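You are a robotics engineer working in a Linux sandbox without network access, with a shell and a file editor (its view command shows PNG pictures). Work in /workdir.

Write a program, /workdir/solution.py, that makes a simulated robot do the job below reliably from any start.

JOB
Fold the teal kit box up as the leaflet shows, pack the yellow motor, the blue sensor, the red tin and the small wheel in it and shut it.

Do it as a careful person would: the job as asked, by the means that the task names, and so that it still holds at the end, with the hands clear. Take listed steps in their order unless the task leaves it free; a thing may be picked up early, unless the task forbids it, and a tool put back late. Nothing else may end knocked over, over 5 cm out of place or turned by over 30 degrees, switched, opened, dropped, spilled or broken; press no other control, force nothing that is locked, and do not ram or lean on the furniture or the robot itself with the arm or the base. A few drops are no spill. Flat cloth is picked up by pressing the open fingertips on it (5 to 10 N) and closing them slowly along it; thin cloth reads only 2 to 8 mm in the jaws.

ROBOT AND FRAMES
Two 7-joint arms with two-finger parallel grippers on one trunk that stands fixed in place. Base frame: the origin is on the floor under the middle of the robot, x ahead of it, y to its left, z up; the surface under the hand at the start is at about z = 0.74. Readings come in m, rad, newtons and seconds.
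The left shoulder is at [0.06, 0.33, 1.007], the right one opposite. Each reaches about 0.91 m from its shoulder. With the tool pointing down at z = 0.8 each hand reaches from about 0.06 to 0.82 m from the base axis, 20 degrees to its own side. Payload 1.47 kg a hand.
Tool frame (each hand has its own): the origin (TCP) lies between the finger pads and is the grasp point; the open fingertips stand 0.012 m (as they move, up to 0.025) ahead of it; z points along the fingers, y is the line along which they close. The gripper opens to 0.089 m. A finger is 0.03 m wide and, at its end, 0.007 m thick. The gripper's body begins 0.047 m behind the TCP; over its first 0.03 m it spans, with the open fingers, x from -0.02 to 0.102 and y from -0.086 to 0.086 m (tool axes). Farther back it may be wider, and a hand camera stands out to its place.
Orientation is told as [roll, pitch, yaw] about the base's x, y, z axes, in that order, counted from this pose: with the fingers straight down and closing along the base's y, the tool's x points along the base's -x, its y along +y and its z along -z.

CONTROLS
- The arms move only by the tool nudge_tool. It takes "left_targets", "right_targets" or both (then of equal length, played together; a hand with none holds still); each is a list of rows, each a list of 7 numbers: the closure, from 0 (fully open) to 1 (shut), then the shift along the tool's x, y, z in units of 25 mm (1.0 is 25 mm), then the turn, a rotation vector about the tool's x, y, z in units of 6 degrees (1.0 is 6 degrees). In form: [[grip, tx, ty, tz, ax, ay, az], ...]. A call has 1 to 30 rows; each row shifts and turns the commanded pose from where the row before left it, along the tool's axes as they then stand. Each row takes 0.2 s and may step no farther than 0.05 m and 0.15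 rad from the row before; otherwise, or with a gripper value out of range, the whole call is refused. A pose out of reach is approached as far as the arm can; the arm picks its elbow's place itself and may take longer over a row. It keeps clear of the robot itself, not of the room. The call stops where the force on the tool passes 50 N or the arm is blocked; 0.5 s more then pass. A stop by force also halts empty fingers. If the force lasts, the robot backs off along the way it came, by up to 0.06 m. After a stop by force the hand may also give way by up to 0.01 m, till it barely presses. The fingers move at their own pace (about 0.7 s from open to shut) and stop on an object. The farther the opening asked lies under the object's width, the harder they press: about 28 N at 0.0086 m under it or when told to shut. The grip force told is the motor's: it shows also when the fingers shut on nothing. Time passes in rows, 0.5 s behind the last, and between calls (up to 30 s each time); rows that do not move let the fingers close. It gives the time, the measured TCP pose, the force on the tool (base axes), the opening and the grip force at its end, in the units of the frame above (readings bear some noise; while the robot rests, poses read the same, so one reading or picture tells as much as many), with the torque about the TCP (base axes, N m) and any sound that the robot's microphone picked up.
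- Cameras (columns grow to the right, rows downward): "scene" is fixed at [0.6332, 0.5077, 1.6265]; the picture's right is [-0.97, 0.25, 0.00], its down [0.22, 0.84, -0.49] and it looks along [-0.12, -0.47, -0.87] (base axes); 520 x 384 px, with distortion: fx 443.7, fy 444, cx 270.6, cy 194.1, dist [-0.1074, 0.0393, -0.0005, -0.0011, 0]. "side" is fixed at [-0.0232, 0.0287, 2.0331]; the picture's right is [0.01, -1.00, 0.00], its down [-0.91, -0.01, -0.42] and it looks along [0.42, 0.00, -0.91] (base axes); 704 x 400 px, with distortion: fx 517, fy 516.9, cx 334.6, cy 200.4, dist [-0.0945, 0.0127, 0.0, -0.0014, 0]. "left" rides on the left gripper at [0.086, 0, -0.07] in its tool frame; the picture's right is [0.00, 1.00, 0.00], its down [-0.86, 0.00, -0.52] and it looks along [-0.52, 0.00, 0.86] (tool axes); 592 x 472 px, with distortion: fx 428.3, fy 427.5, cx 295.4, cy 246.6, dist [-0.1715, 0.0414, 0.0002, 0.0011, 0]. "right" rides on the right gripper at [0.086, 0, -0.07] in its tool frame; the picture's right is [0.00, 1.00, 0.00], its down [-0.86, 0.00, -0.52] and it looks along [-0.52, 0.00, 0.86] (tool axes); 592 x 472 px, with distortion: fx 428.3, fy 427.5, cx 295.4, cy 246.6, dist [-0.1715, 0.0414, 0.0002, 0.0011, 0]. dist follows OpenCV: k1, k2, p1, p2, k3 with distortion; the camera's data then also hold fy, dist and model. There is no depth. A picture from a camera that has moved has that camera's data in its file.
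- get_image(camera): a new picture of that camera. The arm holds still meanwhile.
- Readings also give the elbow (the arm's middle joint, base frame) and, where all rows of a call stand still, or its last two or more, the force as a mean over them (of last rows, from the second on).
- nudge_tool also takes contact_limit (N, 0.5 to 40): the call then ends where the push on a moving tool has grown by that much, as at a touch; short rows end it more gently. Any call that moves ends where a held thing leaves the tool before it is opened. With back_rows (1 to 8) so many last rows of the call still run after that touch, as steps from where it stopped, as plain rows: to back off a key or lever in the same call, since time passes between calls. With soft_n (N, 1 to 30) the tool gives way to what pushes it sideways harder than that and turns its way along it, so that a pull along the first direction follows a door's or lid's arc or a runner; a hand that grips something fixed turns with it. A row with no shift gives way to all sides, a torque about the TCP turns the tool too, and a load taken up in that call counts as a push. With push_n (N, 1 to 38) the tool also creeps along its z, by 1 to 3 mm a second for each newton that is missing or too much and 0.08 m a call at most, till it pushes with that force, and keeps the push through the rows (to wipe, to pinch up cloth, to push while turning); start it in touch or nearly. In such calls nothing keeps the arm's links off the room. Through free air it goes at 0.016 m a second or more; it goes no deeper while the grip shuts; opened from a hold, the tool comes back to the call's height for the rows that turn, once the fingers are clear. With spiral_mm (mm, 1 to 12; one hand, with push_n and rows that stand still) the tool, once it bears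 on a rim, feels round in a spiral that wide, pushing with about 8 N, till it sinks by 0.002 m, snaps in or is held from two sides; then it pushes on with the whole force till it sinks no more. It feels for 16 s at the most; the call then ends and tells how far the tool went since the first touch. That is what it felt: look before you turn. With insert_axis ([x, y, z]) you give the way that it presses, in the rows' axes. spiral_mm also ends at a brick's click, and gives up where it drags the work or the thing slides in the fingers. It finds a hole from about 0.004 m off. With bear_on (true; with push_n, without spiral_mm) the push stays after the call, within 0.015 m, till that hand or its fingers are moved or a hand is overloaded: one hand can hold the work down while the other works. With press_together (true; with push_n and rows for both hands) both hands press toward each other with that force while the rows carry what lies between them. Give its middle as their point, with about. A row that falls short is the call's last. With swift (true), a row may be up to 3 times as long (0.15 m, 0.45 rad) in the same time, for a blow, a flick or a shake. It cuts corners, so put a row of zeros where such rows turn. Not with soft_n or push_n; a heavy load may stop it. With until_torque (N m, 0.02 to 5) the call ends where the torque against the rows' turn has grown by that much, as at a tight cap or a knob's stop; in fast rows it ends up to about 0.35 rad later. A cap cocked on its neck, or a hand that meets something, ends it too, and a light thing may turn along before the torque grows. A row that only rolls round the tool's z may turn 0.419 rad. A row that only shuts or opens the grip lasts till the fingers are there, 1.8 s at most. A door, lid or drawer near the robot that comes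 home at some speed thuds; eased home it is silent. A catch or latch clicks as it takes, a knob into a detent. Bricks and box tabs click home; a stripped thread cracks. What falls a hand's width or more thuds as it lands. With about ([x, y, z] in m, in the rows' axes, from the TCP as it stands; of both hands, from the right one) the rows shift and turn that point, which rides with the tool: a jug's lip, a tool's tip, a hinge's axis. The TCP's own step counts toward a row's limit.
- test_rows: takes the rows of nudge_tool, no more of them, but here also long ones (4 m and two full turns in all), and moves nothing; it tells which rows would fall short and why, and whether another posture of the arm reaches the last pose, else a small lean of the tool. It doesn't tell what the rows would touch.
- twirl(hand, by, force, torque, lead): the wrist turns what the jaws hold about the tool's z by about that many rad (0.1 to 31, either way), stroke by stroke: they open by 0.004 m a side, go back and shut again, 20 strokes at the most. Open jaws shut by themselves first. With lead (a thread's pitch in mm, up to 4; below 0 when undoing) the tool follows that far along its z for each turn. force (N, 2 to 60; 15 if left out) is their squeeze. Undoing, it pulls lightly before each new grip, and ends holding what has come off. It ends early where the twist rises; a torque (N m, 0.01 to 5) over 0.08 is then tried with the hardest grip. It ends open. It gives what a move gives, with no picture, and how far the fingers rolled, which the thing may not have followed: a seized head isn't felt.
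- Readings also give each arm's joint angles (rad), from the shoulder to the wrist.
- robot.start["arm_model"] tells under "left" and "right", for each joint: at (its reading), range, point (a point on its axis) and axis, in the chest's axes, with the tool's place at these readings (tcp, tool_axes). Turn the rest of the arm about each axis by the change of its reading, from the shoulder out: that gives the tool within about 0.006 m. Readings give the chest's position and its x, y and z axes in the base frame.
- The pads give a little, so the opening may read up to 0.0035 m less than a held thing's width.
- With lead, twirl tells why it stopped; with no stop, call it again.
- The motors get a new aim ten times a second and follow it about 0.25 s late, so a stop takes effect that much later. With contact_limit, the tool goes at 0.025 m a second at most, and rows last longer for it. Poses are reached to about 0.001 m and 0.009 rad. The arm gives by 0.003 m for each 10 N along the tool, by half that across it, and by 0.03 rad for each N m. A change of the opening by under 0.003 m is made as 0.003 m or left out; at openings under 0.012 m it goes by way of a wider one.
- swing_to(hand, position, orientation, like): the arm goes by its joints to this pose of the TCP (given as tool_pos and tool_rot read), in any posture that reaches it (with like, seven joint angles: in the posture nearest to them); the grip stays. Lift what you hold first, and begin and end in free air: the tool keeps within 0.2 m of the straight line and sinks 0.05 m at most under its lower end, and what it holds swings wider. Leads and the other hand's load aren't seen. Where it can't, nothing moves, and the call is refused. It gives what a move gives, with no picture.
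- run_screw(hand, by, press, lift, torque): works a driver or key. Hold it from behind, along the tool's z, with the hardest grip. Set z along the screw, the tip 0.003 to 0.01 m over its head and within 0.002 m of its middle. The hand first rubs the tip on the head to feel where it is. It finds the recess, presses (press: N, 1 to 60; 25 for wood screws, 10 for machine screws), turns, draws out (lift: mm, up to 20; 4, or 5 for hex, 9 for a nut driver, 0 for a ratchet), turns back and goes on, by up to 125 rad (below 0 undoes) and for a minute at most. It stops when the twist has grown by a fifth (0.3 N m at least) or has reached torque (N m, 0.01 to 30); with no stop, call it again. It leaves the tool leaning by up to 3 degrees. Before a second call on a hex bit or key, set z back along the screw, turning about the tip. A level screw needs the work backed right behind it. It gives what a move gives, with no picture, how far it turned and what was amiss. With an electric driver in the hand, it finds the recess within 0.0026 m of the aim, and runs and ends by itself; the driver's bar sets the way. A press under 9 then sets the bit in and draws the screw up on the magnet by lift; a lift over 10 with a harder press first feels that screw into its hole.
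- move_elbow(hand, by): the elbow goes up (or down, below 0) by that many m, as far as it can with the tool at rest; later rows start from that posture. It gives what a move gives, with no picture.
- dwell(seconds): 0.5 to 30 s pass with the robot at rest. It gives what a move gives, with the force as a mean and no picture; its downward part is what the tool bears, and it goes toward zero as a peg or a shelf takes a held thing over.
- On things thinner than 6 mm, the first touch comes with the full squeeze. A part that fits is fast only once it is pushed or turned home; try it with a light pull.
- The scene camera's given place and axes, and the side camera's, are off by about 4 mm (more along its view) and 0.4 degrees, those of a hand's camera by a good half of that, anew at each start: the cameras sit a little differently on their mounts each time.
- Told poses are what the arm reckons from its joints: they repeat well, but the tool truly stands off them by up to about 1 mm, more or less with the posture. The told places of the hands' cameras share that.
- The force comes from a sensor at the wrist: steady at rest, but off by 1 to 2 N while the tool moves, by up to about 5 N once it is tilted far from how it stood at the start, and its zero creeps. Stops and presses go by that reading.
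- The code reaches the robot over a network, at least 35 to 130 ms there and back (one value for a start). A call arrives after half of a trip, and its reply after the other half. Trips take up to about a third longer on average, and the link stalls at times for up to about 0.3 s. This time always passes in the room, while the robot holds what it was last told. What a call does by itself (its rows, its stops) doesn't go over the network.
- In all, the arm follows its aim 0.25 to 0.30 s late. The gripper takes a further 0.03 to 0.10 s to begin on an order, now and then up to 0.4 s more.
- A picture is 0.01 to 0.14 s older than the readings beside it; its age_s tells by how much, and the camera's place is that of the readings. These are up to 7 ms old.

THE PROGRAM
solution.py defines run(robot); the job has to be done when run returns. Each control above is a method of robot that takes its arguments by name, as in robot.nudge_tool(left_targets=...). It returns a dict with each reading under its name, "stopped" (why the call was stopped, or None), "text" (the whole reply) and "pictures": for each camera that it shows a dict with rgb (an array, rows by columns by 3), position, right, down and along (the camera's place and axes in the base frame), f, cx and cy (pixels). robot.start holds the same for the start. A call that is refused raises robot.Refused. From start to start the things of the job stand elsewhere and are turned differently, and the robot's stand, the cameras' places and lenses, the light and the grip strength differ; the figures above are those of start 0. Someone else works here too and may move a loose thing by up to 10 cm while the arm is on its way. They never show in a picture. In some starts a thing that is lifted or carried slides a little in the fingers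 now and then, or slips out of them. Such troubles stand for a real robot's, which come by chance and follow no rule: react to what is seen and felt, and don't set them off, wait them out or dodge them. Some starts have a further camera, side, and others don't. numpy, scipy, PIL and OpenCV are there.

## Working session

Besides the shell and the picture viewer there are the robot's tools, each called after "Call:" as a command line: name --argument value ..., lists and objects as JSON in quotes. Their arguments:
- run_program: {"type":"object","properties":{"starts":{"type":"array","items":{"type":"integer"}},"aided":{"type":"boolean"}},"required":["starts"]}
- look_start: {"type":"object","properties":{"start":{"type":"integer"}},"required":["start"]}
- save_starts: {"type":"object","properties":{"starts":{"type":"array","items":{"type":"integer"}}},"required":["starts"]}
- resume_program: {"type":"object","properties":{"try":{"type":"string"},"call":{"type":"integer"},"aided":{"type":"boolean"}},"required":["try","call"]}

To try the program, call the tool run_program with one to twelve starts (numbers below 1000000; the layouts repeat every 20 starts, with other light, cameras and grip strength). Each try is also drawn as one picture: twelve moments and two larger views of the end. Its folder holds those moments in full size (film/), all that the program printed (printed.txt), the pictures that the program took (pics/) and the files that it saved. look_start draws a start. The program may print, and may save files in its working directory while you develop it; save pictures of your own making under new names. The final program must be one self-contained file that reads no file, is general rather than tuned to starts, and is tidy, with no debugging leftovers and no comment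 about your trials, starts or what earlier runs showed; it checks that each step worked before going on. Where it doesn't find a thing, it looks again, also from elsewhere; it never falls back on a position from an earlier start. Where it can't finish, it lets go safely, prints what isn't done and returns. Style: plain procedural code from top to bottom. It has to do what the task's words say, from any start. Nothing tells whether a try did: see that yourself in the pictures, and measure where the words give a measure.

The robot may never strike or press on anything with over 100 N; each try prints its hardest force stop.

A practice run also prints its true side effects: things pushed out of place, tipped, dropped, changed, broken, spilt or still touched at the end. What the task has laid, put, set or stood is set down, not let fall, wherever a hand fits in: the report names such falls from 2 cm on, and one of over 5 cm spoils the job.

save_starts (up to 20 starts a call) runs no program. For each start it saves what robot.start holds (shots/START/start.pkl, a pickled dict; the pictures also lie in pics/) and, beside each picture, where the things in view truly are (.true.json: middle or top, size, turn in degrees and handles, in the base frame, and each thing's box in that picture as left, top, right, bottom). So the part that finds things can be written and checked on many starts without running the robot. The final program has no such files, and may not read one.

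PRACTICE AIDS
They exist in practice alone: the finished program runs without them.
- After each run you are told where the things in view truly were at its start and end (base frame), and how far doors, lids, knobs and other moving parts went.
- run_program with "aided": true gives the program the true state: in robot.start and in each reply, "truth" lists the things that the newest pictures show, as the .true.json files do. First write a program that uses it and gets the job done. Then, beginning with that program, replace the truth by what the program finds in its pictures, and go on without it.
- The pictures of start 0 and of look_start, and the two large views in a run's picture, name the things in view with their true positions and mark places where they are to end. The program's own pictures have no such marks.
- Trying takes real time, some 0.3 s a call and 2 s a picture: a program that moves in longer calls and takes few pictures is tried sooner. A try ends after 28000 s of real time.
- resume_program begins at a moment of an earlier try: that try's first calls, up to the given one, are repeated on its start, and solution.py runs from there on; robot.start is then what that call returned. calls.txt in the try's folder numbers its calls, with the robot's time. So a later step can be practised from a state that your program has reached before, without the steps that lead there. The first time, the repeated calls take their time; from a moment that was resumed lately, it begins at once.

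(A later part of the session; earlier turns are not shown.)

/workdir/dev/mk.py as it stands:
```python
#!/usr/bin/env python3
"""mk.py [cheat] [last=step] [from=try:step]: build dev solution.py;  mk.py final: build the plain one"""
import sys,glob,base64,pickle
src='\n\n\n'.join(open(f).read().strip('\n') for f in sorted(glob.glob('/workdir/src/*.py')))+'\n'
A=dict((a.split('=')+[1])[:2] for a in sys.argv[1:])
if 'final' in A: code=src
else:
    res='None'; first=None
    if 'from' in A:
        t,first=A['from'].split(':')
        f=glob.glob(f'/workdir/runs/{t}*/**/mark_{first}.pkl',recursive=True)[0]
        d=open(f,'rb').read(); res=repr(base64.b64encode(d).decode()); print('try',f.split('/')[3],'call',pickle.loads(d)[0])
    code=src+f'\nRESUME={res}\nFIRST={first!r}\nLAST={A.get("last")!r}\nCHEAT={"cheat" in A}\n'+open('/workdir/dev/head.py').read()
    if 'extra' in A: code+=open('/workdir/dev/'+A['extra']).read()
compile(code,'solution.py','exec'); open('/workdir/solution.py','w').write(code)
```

```bash
cd /workdir && sed -n 760,1200p solution.py
```

```text
def wrist_room(hand):
    """At the near wall, how far a hand's camera points off its own shoulder, where the wrist's range ends."""
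    axes, origin = box_axes()
    x, y, _ = axes.T @ (SHOULDER[hand] - origin) - vec(-147, 35 * OWN_SIDE[hand], 0)
    return np.arctan2(-x, OWN_SIDE[hand] * y)


def fold_side(side):
    """One hand pins the floor while the other folds a side wall up."""
    hand = max(HANDS, key=wrist_room) if side == NEAR else LEFT if state["box"]["yaw"] > 8 else RIGHT
    own = OWN_SIDE[hand]
    spot = (side * 40, own * 150, 220, 90 * own)
    hold_down(OTHER[hand], -side * 30, -own * 28)
    confirm_place(hand, spot)
    fold_panel(hand, spot, wall(side), 90 * own, vec(side * SIDE_X, own * 35, 0), 53.3, 152, 86.5, 11 + 11 * side,
               loose=(ear(side, FRONT), ear(side, BACK)))
    park(hand)
    park(OTHER[hand])


FRONT_GRIP = (vec(50, 78.6, 17), lean(0, 10) @ upright(0))


def slide_box(y):
    """Pinch a standing wall and slide the box to where both hands reach all of it, square to the robot."""
    side = max((NEAR, FAR), key=lambda side: angle_of(wall(side)))
    place, rot = FRONT_GRIP if state["locked"] else (vec(side * SIDE_X, 0, 30), upright(-90))
    travel(LEFT, station(place, rot, 45))
    move(LEFT, station(place, rot, 0))
    set_grip(LEFT, 0)
    state["box"].update(x=state["edge"] + WORK_DEPTH, y=y, yaw=0)
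    move(LEFT, station(place + Z, rot, 0), step=8)


def bring_box(y):
    """Slide the box to its working place, unless it is there."""
    for last_look in (False, False, True):
        box = state["box"]
        if np.hypot(box["x"] - state["edge"] - WORK_DEPTH, box["y"] - y) < 15 and abs(box["yaw"]) < 5:
            return
        if last_look:
            raise Setback("the box did not follow the hand")
        slide_box(y)
        set_grip(LEFT, 40)
        park(LEFT)
        locate(LEFT, OVERVIEW)
        park(LEFT)


def fold_sides():
    """The near wall goes first, unless it lies too close to the table's edge for a finger to get at it."""
    while todo := [side for side in (NEAR, FAR) if angle_of(wall(side)) < 86.5]:
        if len(todo) == 1:
            bring_box(-100)
        rot, origin = box_axes()
        room = min((origin + rot @ vec(-147, y, 0))[0] for y in (35, -35)) - state["edge"]
        fold_side(todo[0] if room > 20 else todo[-1])


def fold_ear(hand, side, end):
    """Sweep the shut fingertips round an ear's crease, low down, until it lies near its side wall."""
    def at(fold):
        along, normal = vec(-side * sin(fold), end * cos(fold), 0), vec(side * cos(fold), end * sin(fold), 0)
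        place = vec(side * (SIDE_X + 1), end * 79, 14) + 40 * along \
            + (1.3 + 15 * abs(cos(fold)) + 7 * abs(sin(fold))) * normal
        rot = lean(90 - 90 * side, np.interp(fold, (60, 160), (0, -8))) @ lean(90 * end, 24 * max(sin(fold), 0))
        return station(place, rot @ upright(0), 0)
    travel(hand, at(-62), 85)
    move(hand, *[at(fold) for fold in np.linspace(-50, 160, 22)], step=8)
    wait(3)
    move(hand, *[at(fold) for fold in np.linspace(150, 60, 8)], step=12)


def square_side(side):
    """Push a side wall upright; its crease's friction then keeps it at the steep end of its play."""
    def at(fold):
        place = vec(side * (SIDE_X + 44 * cos(fold)), 55, CARD / 2 + 44 * sin(fold))
        return station(place, lean(90 - 90 * side, 10) @ upright(0), 0, edge=-15 * side)
    travel(LEFT, at(50), 85)
    move(LEFT, at(75), at(90), step=5)
    move(LEFT, at(75), at(55), step=3)


def pin_for_front():
    bring_box(-100)
    hold_down(RIGHT, 0, -60)
    confirm_place(LEFT, FRONT_VIEW)


def fold_front_ears():
    """The ears go in, and the side walls are squared so that the inner wall will pass over the ears."""
    pin_for_front()
    for side in (NEAR, FAR):
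        fold_ear(LEFT, side, FRONT)
    for side in (NEAR, FAR):
        square_side(side)
    confirm_ears(LEFT, FRONT_VIEW, FRONT)


def raise_front_wall():
    """Lift the inner wall by its edge, and with it the front wall, so that a finger can get under them."""
    if angle_of("front") < 20:
        pin_for_front()
        lift_edge(LEFT, 0, vec(0, 138.5, 0), 90, 55.5)
        at, _ = panel_arc(0, vec(0, FRONT_Y, CARD / 2), 90)
        move(LEFT, *[at(fold, np.interp(fold, (35, 70), (86, 93)), 22) for fold in np.linspace(35, 105, 18)], step=9)
        move(LEFT, *[at(fold, 95, 22) for fold in np.linspace(100, 45, 8)], step=14)
        state["box"]["inner"] = 29
        confirm_fold(LEFT, (60, 170, 230, 0), "front", 33, 20, "rim", "inner")


def roll_inner_wall():
    """Raise the front wall with one finger and roll the inner wall over it, while the other finger backs it."""
    def at(y, z, tilt, outer_y):
        return station(vec(50, y, z), lean(90, tilt) @ upright(0), (outer_y - y) / cos(tilt), 1)

    def over(fold):
        y = np.interp(fold, (40, 65, 85, 135, 180), (85, 84, 93, 87, 77)) - 42 * sin(fold) + 1.3 * cos(fold)
        z = np.interp(fold, (140, 180), (60, 57)) + 42 * cos(fold) + 1.3 * sin(fold)
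        outer_y = max(y + 40, 90) if fold < 90 else np.interp(fold, (90, 135, 180), (90, 88, 84))
        return at(y, z, np.interp(fold, (80, 150), (30, 0)), outer_y)
    if state["rolled"]:
        travel(LEFT, at(95, 76, 30, 147), 125)
        move(LEFT, at(34, 76, 30, 86), step=5)
    else:
        rising = [(FRONT_Y + 94 * cos(fold), 94 * sin(fold)) for fold in np.linspace(40, 100, 13)]
        travel(LEFT, at(178, 58, 30, 222), 125)
        move(LEFT, *[at(y, z, 30, y + 44) for y, z in rising], step=9)
        move(LEFT, *[over(fold) for fold in np.linspace(40, 79, 6)], step=4)
    state["rolled"] = True
    state["box"].update(front=50, rim=35, inner=74)  # where it springs back to if it is let go
    move(LEFT, *[over(fold) for fold in np.linspace(86, 180, 13)], step=4)
    move(LEFT, station(*FRONT_GRIP, 0))
    set_grip(LEFT, 0)


def press_tabs(newtons):
    """Both hands bear on the doubled wall: the left that pinches it, and the right on its rim."""
    move(LEFT, station(*FRONT_GRIP, 0))
    touch_down(RIGHT, vec(-62, 77, 58), lean(180, 20) @ upright(90))
    press(RIGHT, newtons, -0.25 * Y)
    for _ in range(7):
        if state["clicked"] or force(LEFT)[2] > 33:
            break
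        move(LEFT, shifted(LEFT, -4 * Z), step=1)


def lock_front_wall():
    """Double the front wall over the ears and press it down until its tabs click into the floor's slots."""
    if state["locked"]:
        return
    pin_for_front()
    state["clicked"] = False
    roll_inner_wall()
    for heading in (0, 90):
        travel(RIGHT, station(vec(-62, -100, 170), upright(heading), 0), 170)
    for newtons in (32, 36, 30, 38):
        succeeds(press_tabs, newtons)
        if state["clicked"]:
            break
    else:
        raise Setback("the tabs did not click into their slots")
    state["locked"] = True
    state["box"].update(front=90, rim=90, inner=90)
    set_grip(LEFT, 30)
    wait(3)


def fold_back_ears():
    """Slide the box leftward by its front wall and keep hold of it while the back ears go in."""
    spot = (0, -200, 220, -90)
    locate(LEFT, OVERVIEW)
    slide_box(0)
    confirm_place(RIGHT, spot)
    for side in (NEAR, FAR):
        fold_ear(RIGHT, side, BACK)
    confirm_ears(RIGHT, spot, BACK)


def fold_lid_edges():
    """The wings are set upright so that they find their own way in; the flap keeps its spring to hold the lid."""
    spot = (0, -330, 210, -90)
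    bring_box(0)
    hold_down(LEFT, 0, -160, crosswise=True)
    confirm_place(RIGHT, spot)
    for side in (FAR, NEAR):
        wing = SIDE_NAME[side] + " wing"
        if angle_of(wing) < 89.5:
            fold_panel(RIGHT, spot, wing, -90, vec(side * WING_X, -238, 0), 45.5, 156, 89.5, 11 + 11 * side, 32)
    fold_panel(RIGHT, spot, "flap", 0, vec(0, FLAP_Y, 0), 44.5, 97, 45)


def raise_back_wall():
    """Lift the lid by its far end, then push the back wall up at the lid's root, the hand beside the lid."""
    bring_box(0)
    hold_rim(30)
    confirm_place(RIGHT, LID_VIEW)
    if angle_of("lid") < 20:
        crease, length = vec(0, LID_Y, 0), LID_Y - FLAP_Y + 1.5
        lift_edge(RIGHT, 0, crease, -90, length, most=8, clear=40)
        at, _ = panel_arc(0, crease, -90)
        move(RIGHT, at(80, length - 10, 22), step=8)
        wait(10)
        move(RIGHT, *[at(fold, length - 10, 22) for fold in np.linspace(75, 40, 6)], at(25, length + 45, 22), step=10)
        rise(RIGHT, 170)
        confirm_fold(RIGHT, LID_VIEW, "lid", 32, 20)

    def behind(angle, radius):
        place = vec(72, BACK_Y - radius * cos(angle), 1.3 + radius * sin(angle))
        return station(place, lean(-90, 33) @ upright(-90), OPEN, 1, -15)
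    travel(RIGHT, behind(6, 225), 170)
    move(RIGHT, behind(15, 68), step=8)
    move(RIGHT, *[behind(angle, 66) for angle in np.linspace(19, 104, 18)], step=3)
    wait(15)
    move(RIGHT, *[behind(angle, 66) for angle in np.linspace(104, 45, 10)], behind(35, 130), step=5)
    rise(RIGHT, 260)
    state["box"]["lid"] = 37
    confirm_fold(RIGHT, LID_VIEW, "back", 50, 35, "lid")


# ---------------------------------------------------------------- packing and shutting

INSIDE_VIEW = (0, 50, 200, 90)
SEARCH_VIEWS = [(30, 280, 280, 90), INSIDE_VIEW, (-80, 260, 240, 90), (170, 280, 240, 90), (30, 400, 280, 90)]
CARRY_HEIGHT = 72


def note_parts(view):
    """Keep the places of the parts that a view shows, and give their names."""
    seen = {name: found for name in PARTS if (found := find_part(view, name))}
    state["parts"].update(seen)
    return seen.keys()


def part_pose(name):
    """Where a part was last seen, in the box frame."""
    axes, origin = box_axes()
    middle, heading = state["parts"][name]
    return axes.T @ (middle - origin), heading - state["box"]["yaw"]


def past_walls(places):
    """How far places lie outside the box's walls; below zero inside."""
    return np.max(np.abs(places[..., :2]) - (SIDE_X, 77), -1)


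def seek_part(name):
    """Find a part and end with the left hand over it."""
    for spot in [None, *SEARCH_VIEWS]:
        seen = note_parts(look(LEFT, *spot)) if spot else state["parts"]
        for _ in range(3):
            if name not in seen:
                break
            place, _ = part_pose(name)
            seen = note_parts(look(LEFT, place[0], max(place[1] - 10, 40), 130, 90))
            if name in seen and np.linalg.norm(part_pose(name)[0] - place) < 20:
                return
    raise Setback(f"the {name} was not found")


def finger_room(name, heading):
    """How far the open fingers round a part stay from the walls and from the other parts."""
    middle, _ = part_pose(name)

    def corners(*offsets):
        return np.array([middle + along * toward(heading) + s * (PARTS[name][3] / 2 + offset) * toward(heading + 90)
                         for along in (-15, 0, 15) for s in (1, -1) for offset in offsets])
    room = np.min(np.sign(past_walls(middle)) * past_walls(corners(6, 34)))
    for other in state["parts"].keys() - {name}:
        centre, axis = part_pose(other)
        length, width = PARTS[other][2:4]
        offsets = corners(6, 18) - centre
        spine = np.clip(offsets @ toward(axis), (width - length) / 2, (length - width) / 2)
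        room = min(room, np.linalg.norm(offsets - np.outer(spine, toward(axis)), axis=1).min() - width / 2)
    return room


def grip_heading(name):
    """A long part is taken across its width, a round one where the fingers have room."""
    if name in (MOTOR, SENSOR):
        return (part_pose(name)[1] + 30) % 180 - 30
    return max(range(0, 151, 15), key=lambda heading: min(finger_room(name, heading), 8) - abs(heading - 90) / 50)


def over_part(place, heading, width):
    """A station of the left hand.  Close under its shoulder the tool leans away, as the elbow bends no farther."""
    axes, origin = box_axes()
    x, y, _ = place - axes.T @ (SHOULDER[LEFT] - origin)
    tilt = np.interp(np.hypot(x, y), (150, 220), (16, 0))
    return station(place + tilt / 4 * Z, lean(np.degrees(np.arctan2(y, x)), tilt) @ upright(heading), width)


def check_grip(name):
    if not 0.55 * PARTS[name][3] < opening(LEFT) < PARTS[name][3] + 4:
        raise Setback(f"the {name} is not in the hand")


def pick_up(name, place, heading):
    grip, width = place + (6 if past_walls(place) < 0 else 4) * Z, PARTS[name][3]
    travel(LEFT, over_part(grip, heading, width + 12), CARRY_HEIGHT)
    move(LEFT, over_part(grip, heading, width))
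    set_grip(LEFT, 0)
    check_grip(name)
    state["carrying"] = (name, place, heading)
    del state["parts"][name]


def set_down(name, place, heading):
    """Carry a part to a place, lower it until it rests, and only then let go."""
    travel(LEFT, over_part(place + CARRY_HEIGHT * Z, heading, 0), CARRY_HEIGHT)
    check_grip(name)
    if not move(LEFT, over_part(place - 4 * Z, heading, 0), step=3, contact_limit=4) or fingertip(LEFT)[2] > 32:
        raise Setback(f"the {name} has no footing there")
    state["carrying"] = None
    set_grip(LEFT, PARTS[name][3] + 12)
    rise(LEFT)


def packed(name):
    """Whether a part lies inside, clear of where the lid's wings and flap come down."""
    middle, heading = part_pose(name)
    length, width = PARTS[name][2:4]
    reach = np.abs(toward(heading)[:2]) * (length - width) / 2 + width / 2
    return np.all(middle[:2] + reach < (88, 70)) and np.all(middle[:2] - reach > (-88, -80))


def pack(name):
    """Lay a part in its place on the box's floor, unless it already lies inside, hemmed in and out of the way."""
    bring_box(0)
    seek_part(name)
    place, heading = part_pose(name)[0], grip_heading(name)
    if packed(name) and finger_room(name, heading) < 0:
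        return
    pick_up(name, place, heading)
    set_down(name, vec(*PARTS[name][4], 0), 90)
    locate(LEFT, INSIDE_VIEW)
    if name not in note_parts(state["view"]) or not packed(name):
        raise Setback(f"the {name} does not lie in the box")


def shut_lid():
    """The right fingertips lie flat on the lid's root and roll it down, while the left hand tucks the flap in."""
    def on_root(fold, gap=0):
        hinge = vec(0, BACK_Y - 53.1 * cos(fold) - gap, 1.3 + 53.1 * sin(fold))
        return station(hinge + turn(X, 35) @ vec(0, 20, 2), lean(-90, 35) @ upright(-90), 0, edge=-15)

    def roll(angle):
        position, rot, width = state["aim"][RIGHT]
        axes, origin = box_axes()
        pivot = origin + axes @ vec(0, BACK_Y, 56)
        rolled = axes @ turn(X, -angle) @ axes.T
        move(RIGHT, (pivot + rolled @ (position - pivot), rolled @ rot, width), step=1)

    def at_flap(y, tilt=0):
        return station(vec(0, y, 63 + tilt / 2), lean(90, tilt) @ upright(90), 0, edge=-15)
    bring_box(0)
    hold_rim(25)
    confirm_place(RIGHT, LID_VIEW, "back", "lid")
    # Push the back wall upright and bear on its top edge, which lowers the lid and pins the box.
    move(RIGHT, station(vec(0, -260, 270), lean(-90, 35) @ upright(-90), 0))
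    travel(RIGHT, on_root(45, 40), 100)
    move(RIGHT, *[on_root(fold) for fold in np.linspace(45, 90, 10)], step=4)
    press(RIGHT, 18, 0.15 * Y)
    # Guide the flap behind the front wall, then roll the lid home.
    rise(LEFT, 66)
    move(LEFT, at_flap(120, 22), at_flap(115))
    roll(13)
    move(LEFT, at_flap(70), step=3)
    roll(12)
    move(LEFT, at_flap(100), step=3)
    roll(9.5)
    wait(3)
    for hand in (RIGHT, LEFT):
        park(hand)
    state["box"].update(back=89, flap=88)
    confirm_fold(RIGHT, (0, -130, 250, -90), "lid", 90, 85)


# ---------------------------------------------------------------- the job

STEPS = [  # what is to be done, how, and the panels that it moves
    ("find the blank", survey, []),
    ("fold the side walls up", fold_sides, ["near side", "far side"]),
    ("fold the front ears in", fold_front_ears, []),
    ("raise the front wall", raise_front_wall, ["front", "inner"]),
    ("lock the inner wall", lock_front_wall, ["front"]),
    ("fold the back ears in", fold_back_ears, []),
    ("fold the lid's wings and flap", fold_lid_edges, ["near wing", "far wing", "flap"]),
    ("raise the back wall", raise_back_wall, ["back", "lid"]),
    *[("pack the " + name, partial(pack, name), []) for name in PARTS],
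    ("shut the lid", shut_lid, ["back", "lid"]),
]
TRIES = 4


def release(hand):
    """Let go of the box and take a hand up and away."""
    position, rot = measured(hand)
    if np.linalg.norm(position - parking(hand)[0]) < 10:
        return
    if hand not in state["pressing"] and fingertip(hand)[2] < 100:
        width = min(opening(hand) + 25, OPEN)
        state["aim"][hand] = (position, rot, state["aim"][hand][2])
        move(hand, (position, rot, width), (position - 10 * rot[:, 2], rot, width), step=5)
    park(hand)


def let_go():
    """Put back what is carried and clear both hands; the one that pins the box leaves last."""
    if state["carrying"] and opening(LEFT) > 10:
        succeeds(set_down, *state["carrying"])
    state["carrying"] = None
    for hand in sorted(HANDS, key=lambda hand: hand in state["pressing"]):
        succeeds(release, hand)


def attempt(step, panels):
    """Do a step and clear the hands.  After a setback, look at the box anew and try again."""
    for _ in range(TRIES):
        done = succeeds(step)
        let_go()
        if done:
            return True
        if step is not survey:
            succeeds(locate, LEFT, OVERVIEW, *panels)
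            let_go()
    return False


def run(robot):
    state.update(robot=robot, reading=robot.start, table=740.0, box={"x": 0, "y": 0, "yaw": 0}, mounts={},
                 parts={}, pressing={}, carrying=None, rolled=False, clicked=False, locked=False)
    state["aim"] = {hand: (*measured(hand), OPEN) for hand in HANDS}
    for number, (_, step, panels) in enumerate(STEPS):
        if not attempt(step, panels):
            print("Not done:", "; ".join(what for what, *_ in STEPS[number:]))
            return
    print("The box is folded, packed and shut.")
```

```bash
cd /workdir && sed -i 's/\btrial\b/guess/g' src/b_vision.py && python3 dev/mk.py final && grep -n "guess" solution.py && python3 -c "import ast;ast.parse(open('solution.py').read());print('ok')" && cp -r src src_final1 && cp solution.py solution_final1.py
```

```text
285:    def adopt(guess):
286:        state["mounts"].update(zip(cameras, guess[len(names):].reshape(-1, 6)))
287:        return {**box, **dict(zip(names, map(float, guess)))}
289:    def misfit(guess):
290:        points = np.concatenate(place_model(adopt(guess), OUTLINES))[:, 0]
293:        return np.concatenate(errors + [2 * (guess - first) / spread])
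ok
```

Call:
run_program --starts '[1020,1022,1026,1030,1033,1037]'

```text
start 1020: the program ran to its end; ended at 1246 s after 519 calls; force stops 0; side effects: none; picture: runs/057_start1020/film.png
truly, at the start (base frame, m): teal kit box middle [0.513, -0.012, 0.741], turned 161.0 degrees; yellow motor middle [0.362, 0.253, 0.749], turned -110.0 degrees; teal kit box inside top [0.512, -0.014, 0.743], turned 161.0 degrees; blue sensor middle [0.461, 0.3, 0.749], turned -99.0 degrees; red tin middle [0.535, 0.246, 0.749], turned -95.0 degrees; small wheel middle [0.648, 0.285, 0.749], turned -108.0 degrees; teal kit box right back ear middle [0.363, -0.073, 0.741], turned to 0.0 degrees (shut 90.0, open 0.0); teal kit box right side middle [0.399, 0.028, 0.741], turned to 0.0 degrees (shut 90.0, open 0.0); teal kit box back wall middle [0.477, -0.114, 0.741], turned to -0.0 degrees (shut 90.0, open 0.0); teal kit box right lid wing middle [0.338, -0.178, 0.741], turned to 0.0 degrees (shut 90.0, open 0.0); teal kit box right front ear middle [0.435, 0.129, 0.741], turned to -0.0 degrees (shut 90.0, open 0.0); teal kit box lid middle [0.443, -0.211, 0.741], turned to 0.0 degrees (shut 90.0, open 0.0); teal kit box front wall middle [0.549, 0.09, 0.741], turned to -0.0 degrees (shut 90.0, open 0.0); teal kit box wall top middle [0.559, 0.118, 0.741], turned to -0.0 degrees (shut 90.0, open 0.0); teal kit box left back ear middle [0.591, -0.153, 0.741], turned to 0.0 degrees (shut 90.0, open 0.0); teal kit box left side middle [0.627, -0.052, 0.741], turned to 0.0 degrees (shut 90.0, open 0.0)
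truly, at the end (base frame, m): teal kit box middle [0.468, 0.001, 0.741], turned -179.0 degrees; yellow motor middle [0.431, -0.029, 0.752], turned -89.0 degrees; teal kit box inside top [0.468, -0.001, 0.743], turned -179.0 degrees; blue sensor middle [0.431, 0.036, 0.752], turned -89.0 degrees; red tin middle [0.496, -0.036, 0.752], turned -95.0 degrees; small wheel middle [0.493, 0.028, 0.752], turned -108.0 degrees; teal kit box wall top middle [0.466, 0.079, 0.795], turned to 87.3 degrees (shut 90.0, open 0.0); teal kit box right back ear middle [0.405, -0.079, 0.768], turned to 89.7 degrees (shut 90.0, open 0.0); teal kit box front wall middle [0.466, 0.083, 0.768], turned to 89.5 degrees (shut 90.0, open 0.0); teal kit box back wall middle [0.469, -0.082, 0.768], turned to 87.6 degrees (shut 90.0, open 0.0); teal kit box lid flap middle [0.466, 0.071, 0.773], turned to 87.7 degrees (shut 90.0, open 0.0); teal kit box inner wall middle [0.466, 0.075, 0.769], turned to 91.9 degrees (shut 90.0, open 0.0); teal kit box left front ear middle [0.53, 0.08, 0.767], turned to 89.6 degrees (shut 90.0, open 0.0); teal kit box left back ear middle [0.533, -0.076, 0.767], turned to 90.0 degrees (shut 90.0, open 0.0); teal kit box lid middle [0.468, -0.006, 0.795], turned to 92.0 degrees (shut 90.0, open 0.0); teal kit box right lid wing middle [0.379, -0.005, 0.775], turned to 91.2 degrees (shut 90.0, open 0.0)
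truly, parts that move: teal kit box right back ear turns from 90 (shut) to 0 (open) degrees: 0 at the start, -43.1 to 157.7 on the way, 89.7 at the end; teal kit box right side turns from 90 (shut) to 0 (open) degrees: 0 at the start, 0 to 150.4 on the way, 90.5 at the end; teal kit box back wall turns from 90 (shut) to 0 (open) degrees: -0 at the start, -0.8 to 90.6 on the way, 87.6 at the end; teal kit box right lid wing turns from 90 (shut) to 0 (open) degrees: 0 at the start, 0 to 152.7 on the way, 91.2 at the end; teal kit box right front ear turns from 90 (shut) to 0 (open) degrees: -0 at the start, -43.2 to 156.6 on the way, 89.6 at the end; teal kit box lid turns from 90 (shut) to 0 (open) degrees: 0 at the start, -0.4 to 92 on the way, 92 at the end; teal kit box front wall turns from 90 (shut) to 0 (open) degrees: -0 at the start, -0.1 to 90.6 on the way, 89.5 at the end; teal kit box wall top turns from 90 (shut) to 0 (open) degrees: -0 at the start, -0 to 91.4 on the way, 87.3 at the end
The box is folded, packed and shut.

start 1022: the program ran to its end; ended at 1164 s after 489 calls; force stops 0; side effects: none; picture: runs/057_start1022/film.png
truly, at the start (base frame, m): teal kit box middle [0.442, -0.024, 0.741], turned 168.0 degrees; yellow motor middle [0.335, 0.234, 0.749], turned -100.0 degrees; teal kit box inside top [0.442, -0.026, 0.743], turned 168.0 degrees; blue sensor middle [0.413, 0.261, 0.749], turned -86.0 degrees; red tin middle [0.47, 0.241, 0.749], turned -79.0 degrees; small wheel middle [0.576, 0.24, 0.749], turned -102.0 degrees; teal kit box inner wall middle [0.477, 0.14, 0.741], turned to -0.0 degrees (shut 90.0, open 0.0); teal kit box right side middle [0.324, 0.001, 0.741], turned to 0.0 degrees (shut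 90.0, open 0.0); teal kit box wall top middle [0.471, 0.111, 0.741], turned to -0.0 degrees (shut 90.0, open 0.0); teal kit box right front ear middle [0.347, 0.106, 0.741], turned to -0.0 degrees (shut 90.0, open 0.0); teal kit box back wall middle [0.42, -0.13, 0.741], turned to -0.0 degrees (shut 90.0, open 0.0); teal kit box right back ear middle [0.302, -0.104, 0.741], turned to 0.0 degrees (shut 90.0, open 0.0); teal kit box front wall middle [0.465, 0.082, 0.741], turned to -0.0 degrees (shut 90.0, open 0.0); teal kit box left side middle [0.56, -0.049, 0.741], turned to 0.0 degrees (shut 90.0, open 0.0); teal kit box left back ear middle [0.538, -0.154, 0.741], turned to 0.0 degrees (shut 90.0, open 0.0); teal kit box lid middle [0.398, -0.231, 0.741], turned to 0.0 degrees (shut 90.0, open 0.0)
truly, at the end (base frame, m): teal kit box middle [0.421, 0.003, 0.741], turned -178.0 degrees; yellow motor middle [0.384, -0.031, 0.752], turned -88.0 degrees; teal kit box inside top [0.421, 0.001, 0.743], turned -178.0 degrees; blue sensor middle [0.382, 0.038, 0.752], turned -88.0 degrees; red tin middle [0.448, -0.032, 0.752], turned -78.0 degrees; small wheel middle [0.445, 0.031, 0.752], turned -102.0 degrees; teal kit box wall top middle [0.418, 0.082, 0.795], turned to 87.0 degrees (shut 90.0, open 0.0); teal kit box front wall middle [0.418, 0.085, 0.768], turned to 89.5 degrees (shut 90.0, open 0.0); teal kit box back wall middle [0.424, -0.08, 0.768], turned to 87.6 degrees (shut 90.0, open 0.0); teal kit box inner wall middle [0.418, 0.078, 0.769], turned to 92.2 degrees (shut 90.0, open 0.0); teal kit box lid flap middle [0.418, 0.073, 0.772], turned to 87.3 degrees (shut 90.0, open 0.0); teal kit box right front ear middle [0.354, 0.079, 0.768], turned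 to 89.6 degrees (shut 90.0, open 0.0); teal kit box right back ear middle [0.359, -0.078, 0.768], turned to 89.5 degrees (shut 90.0, open 0.0); teal kit box left front ear middle [0.482, 0.084, 0.768], turned to 89.6 degrees (shut 90.0, open 0.0); teal kit box left back ear middle [0.488, -0.073, 0.768], turned to 89.5 degrees (shut 90.0, open 0.0); teal kit box lid middle [0.421, -0.004, 0.794], turned to 92.4 degrees (shut 90.0, open 0.0)
truly, parts that move: teal kit box inner wall turns from 90 (shut) to 0 (open) degrees: -0 at the start, -0 to 133.6 on the way, 92.2 at the end; teal kit box right side turns from 90 (shut) to 0 (open) degrees: 0 at the start, 0 to 150.8 on the way, 90.5 at the end; teal kit box wall top turns from 90 (shut) to 0 (open) degrees: -0 at the start, -0 to 91.4 on the way, 87 at the end; teal kit box right front ear turns from 90 (shut) to 0 (open) degrees: -0 at the start, -45.1 to 157.3 on the way, 89.6 at the end; teal kit box back wall turns from 90 (shut) to 0 (open) degrees: -0 at the start, -0.5 to 90.6 on the way, 87.6 at the end; teal kit box right back ear turns from 90 (shut) to 0 (open) degrees: 0 at the start, -45 to 157.3 on the way, 89.5 at the end; teal kit box front wall turns from 90 (shut) to 0 (open) degrees: -0 at the start, -0.1 to 90.6 on the way, 89.5 at the end; teal kit box left side turns from 90 (shut) to 0 (open) degrees: 0 at the start, 0 to 151.5 on the way, 90.7 at the end
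The box is folded, packed and shut.

start 1026: the program ran to its end; ended at 1322 s after 538 calls; force stops 0; side effects: none; picture: runs/057_start1026/film.png
truly, at the start (base frame, m): teal kit box middle [0.443, -0.044, 0.741], turned 164.0 degrees; yellow motor middle [0.391, 0.245, 0.749], turned -93.0 degrees; teal kit box inside top [0.443, -0.046, 0.743], turned 164.0 degrees; blue sensor middle [0.461, 0.234, 0.749], turned -94.0 degrees; red tin middle [0.529, 0.211, 0.749], turned -87.0 degrees; small wheel middle [0.628, 0.263, 0.749], turned -106.0 degrees; teal kit box back wall middle [0.413, -0.148, 0.741], turned to -0.0 degrees (shut 90.0, open 0.0); teal kit box left side middle [0.559, -0.077, 0.741], turned to -0.0 degrees (shut 90.0, open 0.0); teal kit box left back ear middle [0.53, -0.18, 0.741], turned to 0.0 degrees (shut 90.0, open 0.0); teal kit box right side middle [0.327, -0.011, 0.741], turned to -0.0 degrees (shut 90.0, open 0.0); teal kit box front wall middle [0.473, 0.06, 0.741], turned to -0.0 degrees (shut 90.0, open 0.0); teal kit box inner wall middle [0.489, 0.117, 0.741], turned to -0.0 degrees (shut 90.0, open 0.0); teal kit box right back ear middle [0.298, -0.115, 0.741], turned to 0.0 degrees (shut 90.0, open 0.0); teal kit box lid middle [0.385, -0.247, 0.741], turned to -0.0 degrees (shut 90.0, open 0.0); teal kit box left front ear middle [0.588, 0.026, 0.741], turned to -0.0 degrees (shut 90.0, open 0.0); teal kit box wall top middle [0.481, 0.089, 0.741], turned to -0.0 degrees (shut 90.0, open 0.0)
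truly, at the end (base frame, m): teal kit box middle [0.467, 0.003, 0.741], turned -179.0 degrees; yellow motor middle [0.431, -0.028, 0.752], turned -89.0 degrees; teal kit box inside top [0.467, 0.001, 0.743], turned -179.0 degrees; blue sensor middle [0.429, 0.038, 0.752], turned -89.0 degrees; red tin middle [0.494, -0.034, 0.752], turned -87.0 degrees; small wheel middle [0.492, 0.033, 0.752], turned -106.0 degrees; teal kit box wall top middle [0.465, 0.081, 0.795], turned to 86.9 degrees (shut 90.0, open 0.0); teal kit box right front ear middle [0.401, 0.08, 0.768], turned to 89.6 degrees (shut 90.0, open 0.0); teal kit box right back ear middle [0.404, -0.077, 0.768], turned to 89.6 degrees (shut 90.0, open 0.0); teal kit box front wall middle [0.465, 0.085, 0.768], turned to 89.5 degrees (shut 90.0, open 0.0); teal kit box back wall middle [0.469, -0.08, 0.768], turned to 87.6 degrees (shut 90.0, open 0.0); teal kit box lid flap middle [0.465, 0.073, 0.774], turned to 87.7 degrees (shut 90.0, open 0.0); teal kit box inner wall middle [0.465, 0.077, 0.769], turned to 92.4 degrees (shut 90.0, open 0.0); teal kit box left front ear middle [0.529, 0.082, 0.767], turned to 89.6 degrees (shut 90.0, open 0.0); teal kit box left back ear middle [0.533, -0.074, 0.767], turned to 89.8 degrees (shut 90.0, open 0.0); teal kit box lid middle [0.467, -0.004, 0.795], turned to 92.0 degrees (shut 90.0, open 0.0)
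truly, parts that move: teal kit box back wall turns from 90 (shut) to 0 (open) degrees: -0 at the start, -0.2 to 90.5 on the way, 87.6 at the end; teal kit box left side turns from 90 (shut) to 0 (open) degrees: -0 at the start, -0 to 154 on the way, 91 at the end; teal kit box left back ear turns from 90 (shut) to 0 (open) degrees: 0 at the start, -56.2 to 159.8 on the way, 89.8 at the end; teal kit box right side turns from 90 (shut) to 0 (open) degrees: -0 at the start, -0 to 150.1 on the way, 90.3 at the end; teal kit box front wall turns from 90 (shut) to 0 (open) degrees: -0 at the start, -0.1 to 90.6 on the way, 89.5 at the end; teal kit box inner wall turns from 90 (shut) to 0 (open) degrees: -0 at the start, -0 to 135.1 on the way, 92.4 at the end; teal kit box right back ear turns from 90 (shut) to 0 (open) degrees: 0 at the start, -42.2 to 159.5 on the way, 89.6 at the end; teal kit box lid turns from 90 (shut) to 0 (open) degrees: -0 at the start, -0.4 to 92 on the way, 92 at the end
The box is folded, packed and shut.

start 1030: the program ran to its end; ended at 1236 s after 497 calls; force stops 0; side effects: none; picture: runs/057_start1030/film.png
truly, at the start (base frame, m): teal kit box middle [0.447, 0.022, 0.741], turned -142.0 degrees; yellow motor middle [0.362, 0.302, 0.749], turned -63.0 degrees; teal kit box inside top [0.448, 0.021, 0.743], turned -142.0 degrees; blue sensor middle [0.463, 0.308, 0.749], turned -120.0 degrees; red tin middle [0.536, 0.257, 0.749], turned -98.0 degrees; small wheel middle [0.629, 0.296, 0.749], turned -106.0 degrees; teal kit box back wall middle [0.513, -0.064, 0.741], turned to -0.0 degrees (shut 90.0, open 0.0); teal kit box right side middle [0.351, -0.051, 0.741], turned to -0.0 degrees (shut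 90.0, open 0.0); teal kit box left side middle [0.543, 0.096, 0.741], turned to 0.0 degrees (shut 90.0, open 0.0); teal kit box front wall middle [0.381, 0.108, 0.741], turned to -0.0 degrees (shut 90.0, open 0.0); teal kit box right back ear middle [0.417, -0.136, 0.741], turned to 0.0 degrees (shut 90.0, open 0.0); teal kit box left back ear middle [0.608, 0.01, 0.741], turned to 0.0 degrees (shut 90.0, open 0.0); teal kit box wall top middle [0.363, 0.132, 0.741], turned to -0.0 degrees (shut 90.0, open 0.0); teal kit box right front ear middle [0.286, 0.034, 0.741], turned to -0.0 degrees (shut 90.0, open 0.0); teal kit box lid middle [0.576, -0.145, 0.741], turned to 0.0 degrees (shut 90.0, open 0.0); teal kit box left front ear middle [0.477, 0.181, 0.741], turned to -0.0 degrees (shut 90.0, open 0.0)
truly, at the end (base frame, m): teal kit box middle [0.471, 0.002, 0.741], turned -178.0 degrees; yellow motor middle [0.436, -0.03, 0.752], turned -88.0 degrees; teal kit box inside top [0.471, 0.0, 0.743], turned -178.0 degrees; blue sensor middle [0.434, 0.037, 0.752], turned -88.0 degrees; red tin middle [0.5, -0.033, 0.752], turned -98.0 degrees; small wheel middle [0.496, 0.031, 0.752], turned -106.0 degrees; teal kit box wall top middle [0.469, 0.08, 0.795], turned to 86.6 degrees (shut 90.0, open 0.0); teal kit box right back ear middle [0.409, -0.078, 0.767], turned to 90.0 degrees (shut 90.0, open 0.0); teal kit box right front ear middle [0.405, 0.078, 0.768], turned to 89.6 degrees (shut 90.0, open 0.0); teal kit box front wall middle [0.469, 0.084, 0.768], turned to 89.5 degrees (shut 90.0, open 0.0); teal kit box back wall middle [0.474, -0.081, 0.768], turned to 87.6 degrees (shut 90.0, open 0.0); teal kit box inner wall middle [0.469, 0.077, 0.769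], turned to 92.6 degrees (shut 90.0, open 0.0); teal kit box lid flap middle [0.469, 0.072, 0.773], turned to 87.5 degrees (shut 90.0, open 0.0); teal kit box left front ear middle [0.533, 0.082, 0.768], turned to 89.6 degrees (shut 90.0, open 0.0); teal kit box left back ear middle [0.538, -0.074, 0.768], turned to 90.4 degrees (shut 90.0, open 0.0); teal kit box lid middle [0.471, -0.005, 0.795], turned to 92.1 degrees (shut 90.0, open 0.0)
truly, parts that move: teal kit box back wall turns from 90 (shut) to 0 (open) degrees: -0 at the start, -0.3 to 90.6 on the way, 87.6 at the end; teal kit box right side turns from 90 (shut) to 0 (open) degrees: -0 at the start, -0 to 152 on the way, 91 at the end; teal kit box left side turns from 90 (shut) to 0 (open) degrees: 0 at the start, 0 to 151.8 on the way, 90.8 at the end; teal kit box front wall turns from 90 (shut) to 0 (open) degrees: -0 at the start, -0.1 to 90.6 on the way, 89.5 at the end; teal kit box right back ear turns from 90 (shut) to 0 (open) degrees: 0 at the start, -49.2 to 159.8 on the way, 90 at the end; teal kit box left back ear turns from 90 (shut) to 0 (open) degrees: 0 at the start, -48.3 to 164.1 on the way, 90.4 at the end; teal kit box wall top turns from 90 (shut) to 0 (open) degrees: -0 at the start, -0 to 91 on the way, 86.6 at the end; teal kit box right front ear turns from 90 (shut) to 0 (open) degrees: -0 at the start, -49.2 to 156.1 on the way, 89.6 at the end
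The box is folded, packed and shut.

start 1033: the program ran to its end; ended at 1245 s after 504 calls; force stops 0; side effects: none; picture: runs/057_start1033/film.png
truly, at the start (base frame, m): teal kit box middle [0.441, 0.039, 0.741], turned 179.0 degrees; yellow motor middle [0.321, 0.273, 0.749], turned -61.0 degrees; teal kit box inside top [0.441, 0.037, 0.743], turned 179.0 degrees; blue sensor middle [0.409, 0.283, 0.749], turned -80.0 degrees; red tin middle [0.482, 0.338, 0.749], turned -111.0 degrees; small wheel middle [0.576, 0.325, 0.749], turned -59.0 degrees; teal kit box left side middle [0.561, 0.038, 0.741], turned to 0.0 degrees (shut 90.0, open 0.0); teal kit box front wall middle [0.442, 0.147, 0.741], turned to -0.0 degrees (shut 90.0, open 0.0); teal kit box back wall middle [0.44, -0.069, 0.741], turned to -0.0 degrees (shut 90.0, open 0.0); teal kit box wall top middle [0.442, 0.177, 0.741], turned to -0.0 degrees (shut 90.0, open 0.0); teal kit box right side middle [0.32, 0.04, 0.741], turned to 0.0 degrees (shut 90.0, open 0.0); teal kit box left front ear middle [0.562, 0.145, 0.741], turned to -0.0 degrees (shut 90.0, open 0.0); teal kit box left back ear middle [0.56, -0.07, 0.741], turned to 0.0 degrees (shut 90.0, open 0.0); teal kit box inner wall middle [0.442, 0.206, 0.741], turned to -0.0 degrees (shut 90.0, open 0.0); teal kit box right front ear middle [0.321, 0.147, 0.741], turned to -0.0 degrees (shut 90.0, open 0.0); teal kit box right back ear middle [0.319, -0.068, 0.741], turned to 0.0 degrees (shut 90.0, open 0.0)
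truly, at the end (base frame, m): teal kit box middle [0.422, 0.001, 0.741], turned -179.0 degrees; yellow motor middle [0.386, -0.031, 0.752], turned -88.0 degrees; teal kit box inside top [0.422, -0.001, 0.743], turned -179.0 degrees; blue sensor middle [0.382, 0.037, 0.752], turned -88.0 degrees; red tin middle [0.45, -0.035, 0.752], turned -111.0 degrees; small wheel middle [0.446, 0.03, 0.752], turned -59.0 degrees; teal kit box wall top middle [0.42, 0.079, 0.795], turned to 86.8 degrees (shut 90.0, open 0.0); teal kit box front wall middle [0.42, 0.083, 0.768], turned to 89.5 degrees (shut 90.0, open 0.0); teal kit box back wall middle [0.424, -0.082, 0.768], turned to 87.6 degrees (shut 90.0, open 0.0); teal kit box right back ear middle [0.36, -0.079, 0.768], turned to 89.5 degrees (shut 90.0, open 0.0); teal kit box lid flap middle [0.42, 0.071, 0.774], turned to 87.7 degrees (shut 90.0, open 0.0); teal kit box inner wall middle [0.42, 0.076, 0.769], turned to 92.5 degrees (shut 90.0, open 0.0); teal kit box right front ear middle [0.356, 0.078, 0.768], turned to 89.6 degrees (shut 90.0, open 0.0); teal kit box left front ear middle [0.484, 0.081, 0.768], turned to 89.6 degrees (shut 90.0, open 0.0); teal kit box left back ear middle [0.488, -0.076, 0.768], turned to 89.7 degrees (shut 90.0, open 0.0); teal kit box lid middle [0.422, -0.006, 0.795], turned to 92.0 degrees (shut 90.0, open 0.0)
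truly, parts that move: teal kit box left side turns from 90 (shut) to 0 (open) degrees: 0 at the start, 0 to 150.1 on the way, 90.2 at the end; teal kit box front wall turns from 90 (shut) to 0 (open) degrees: -0 at the start, -0.1 to 90.6 on the way, 89.5 at the end; teal kit box back wall turns from 90 (shut) to 0 (open) degrees: -0 at the start, -0.4 to 90.5 on the way, 87.6 at the end; teal kit box wall top turns from 90 (shut) to 0 (open) degrees: -0 at the start, -0 to 91.2 on the way, 86.8 at the end; teal kit box right side turns from 90 (shut) to 0 (open) degrees: 0 at the start, 0 to 151.6 on the way, 90.8 at the end; teal kit box left front ear turns from 90 (shut) to 0 (open) degrees: -0 at the start, -41.9 to 157 on the way, 89.6 at the end; teal kit box left back ear turns from 90 (shut) to 0 (open) degrees: 0 at the start, -41.9 to 160.6 on the way, 89.7 at the end; teal kit box inner wall turns from 90 (shut) to 0 (open) degrees: -0 at the start, -0 to 136 on the way, 92.5 at the end
The box is folded, packed and shut.

start 1037: the program ran to its end; ended at 1178 s after 488 calls; force stops 0; side effects: none; picture: runs/057_start1037/film.png
truly, at the start (base frame, m): teal kit box middle [0.412, -0.078, 0.741], turned 176.0 degrees; yellow motor middle [0.288, 0.302, 0.749], turned -105.0 degrees; teal kit box inside top [0.412, -0.08, 0.743], turned 176.0 degrees; blue sensor middle [0.348, 0.235, 0.749], turned -101.0 degrees; red tin middle [0.413, 0.245, 0.749], turned -109.0 degrees; small wheel middle [0.521, 0.275, 0.749], turned -111.0 degrees; teal kit box front wall middle [0.42, 0.03, 0.741], turned to -0.0 degrees (shut 90.0, open 0.0); teal kit box wall top middle [0.422, 0.06, 0.741], turned to -0.0 degrees (shut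 90.0, open 0.0); teal kit box left front ear middle [0.54, 0.02, 0.741], turned to -0.0 degrees (shut 90.0, open 0.0); teal kit box inner wall middle [0.425, 0.089, 0.741], turned to -0.0 degrees (shut 90.0, open 0.0); teal kit box left side middle [0.532, -0.087, 0.741], turned to 0.0 degrees (shut 90.0, open 0.0); box leaflet middle [0.688, -0.096, 0.873], turned -86.0 degrees; teal kit box right front ear middle [0.3, 0.038, 0.741], turned to -0.0 degrees (shut 90.0, open 0.0); teal kit box right side middle [0.292, -0.069, 0.741], turned to 0.0 degrees (shut 90.0, open 0.0); teal kit box back wall middle [0.404, -0.186, 0.741], turned to -0.0 degrees (shut 90.0, open 0.0); teal kit box left back ear middle [0.524, -0.194, 0.741], turned to 0.0 degrees (shut 90.0, open 0.0)
truly, at the end (base frame, m): teal kit box middle [0.363, 0.0, 0.741], turned -179.0 degrees; yellow motor middle [0.326, -0.029, 0.752], turned -90.0 degrees; teal kit box inside top [0.363, -0.001, 0.743], turned -179.0 degrees; blue sensor middle [0.326, 0.036, 0.752], turned -90.0 degrees; red tin middle [0.391, -0.037, 0.752], turned -108.0 degrees; small wheel middle [0.39, 0.027, 0.752], turned -111.0 degrees; teal kit box wall top middle [0.362, 0.079, 0.795], turned to 86.9 degrees (shut 90.0, open 0.0); teal kit box back wall middle [0.365, -0.082, 0.768], turned to 87.6 degrees (shut 90.0, open 0.0); teal kit box front wall middle [0.362, 0.082, 0.768], turned to 89.5 degrees (shut 90.0, open 0.0); teal kit box left front ear middle [0.426, 0.08, 0.767], turned to 89.6 degrees (shut 90.0, open 0.0); teal kit box left back ear middle [0.429, -0.077, 0.767], turned to 89.8 degrees (shut 90.0, open 0.0); teal kit box inner wall middle [0.362, 0.075, 0.769], turned to 92.3 degrees (shut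 90.0, open 0.0); teal kit box lid flap middle [0.362, 0.071, 0.772], turned to 87.3 degrees (shut 90.0, open 0.0); teal kit box right back ear middle [0.3, -0.079, 0.768], turned to 89.9 degrees (shut 90.0, open 0.0); teal kit box lid middle [0.363, -0.007, 0.794], turned to 92.3 degrees (shut 90.0, open 0.0); box leaflet middle [0.688, -0.096, 0.873], turned -86.0 degrees
truly, parts that move: teal kit box front wall turns from 90 (shut) to 0 (open) degrees: -0 at the start, -0.1 to 90.6 on the way, 89.5 at the end; teal kit box wall top turns from 90 (shut) to 0 (open) degrees: -0 at the start, -0 to 91 on the way, 86.9 at the end; teal kit box left front ear turns from 90 (shut) to 0 (open) degrees: -0 at the start, -54.4 to 158.9 on the way, 89.6 at the end; teal kit box inner wall turns from 90 (shut) to 0 (open) degrees: -0 at the start, -0 to 134.8 on the way, 92.3 at the end; teal kit box left side turns from 90 (shut) to 0 (open) degrees: 0 at the start, 0 to 153.5 on the way, 91.1 at the end; teal kit box right front ear turns from 90 (shut) to 0 (open) degrees: -0 at the start, -41.2 to 157.4 on the way, 89.6 at the end; teal kit box right side turns from 90 (shut) to 0 (open) degrees: 0 at the start, 0 to 149.8 on the way, 90.3 at the end; teal kit box back wall turns from 90 (shut) to 0 (open) degrees: -0 at the start, -0.4 to 90.5 on the way, 87.6 at the end
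The box is folded, packed and shut.
```

View /workdir/runs/057_start1030/film.png

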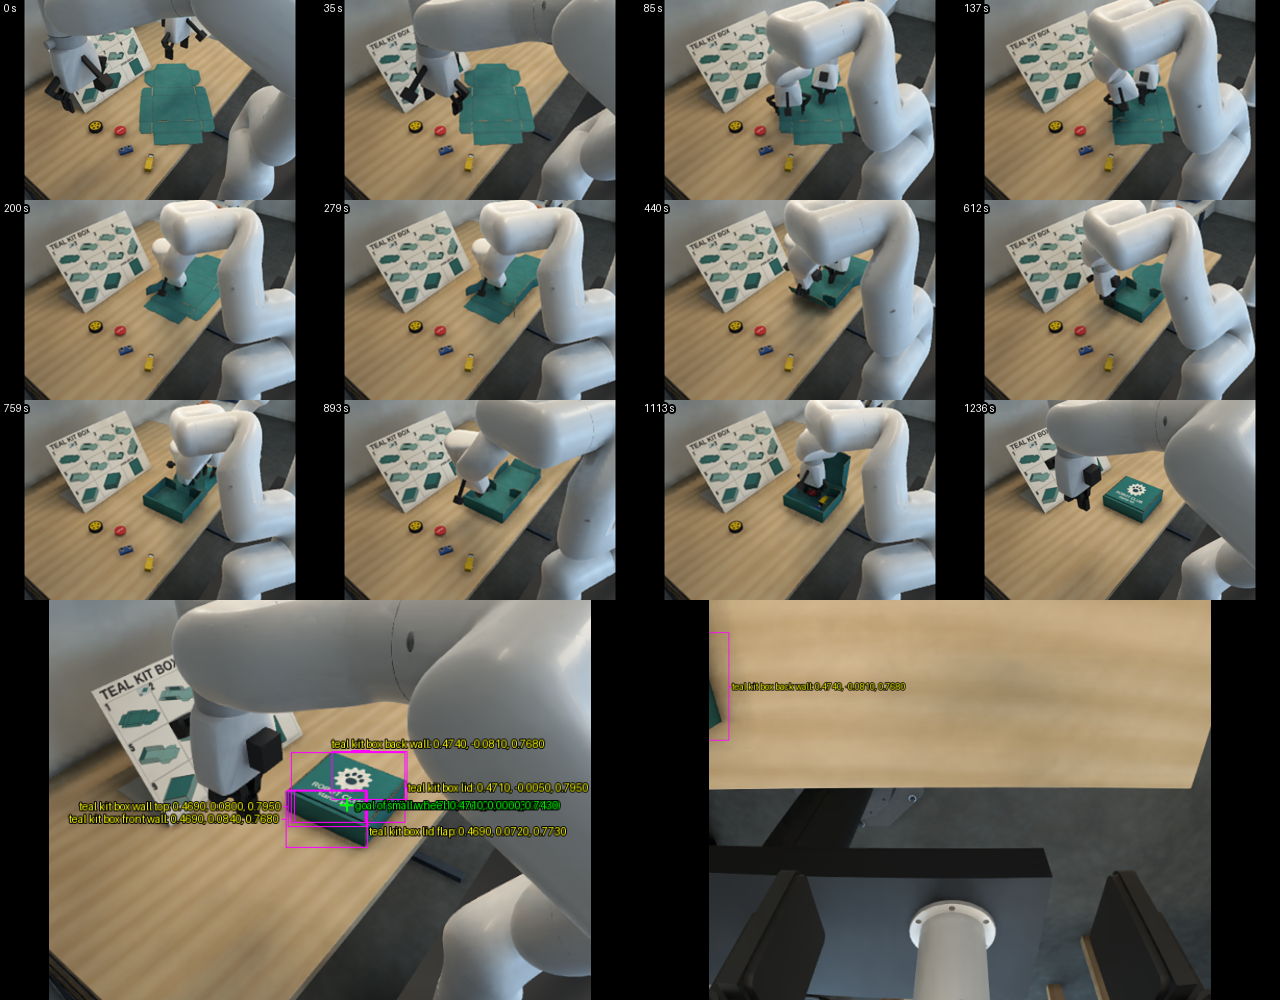

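```bash
cd /workdir && for d in runs/057_*; do echo "== $d"; cat $d/printed.txt; ls $d; done; ls runs/057_start1030/film; head -5 runs/057_start1030/calls.txt
```

```text
== runs/057_start1020
The box is folded, packed and shut.
calls.txt
film
film.png
pics
printed.txt
solution.py
== runs/057_start1022
The box is folded, packed and shut.
calls.txt
film
film.png
pics
printed.txt
solution.py
== runs/057_start1026
The box is folded, packed and shut.
calls.txt
film
film.png
pics
printed.txt
solution.py
== runs/057_start1030
The box is folded, packed and shut.
calls.txt
film
film.png
pics
printed.txt
solution.py
== runs/057_start1033
The box is folded, packed and shut.
calls.txt
film
film.png
pics
printed.txt
solution.py
== runs/057_start1037
The box is folded, packed and shut.
calls.txt
film
film.png
pics
printed.txt
solution.py
00_0s.png
01_35s.png
02_85s.png
03_137s.png
04_200s.png
05_279s.png
06_440s.png
07_612s.png
08_759s.png
09_893s.png
10_1113s.png
11_1236s.png
1 4.0 s swing_to
2 7.7 s swing_to
3 11.0 s nudge_tool
4 14.2 s nudge_tool
5 14.3 s get_image
```

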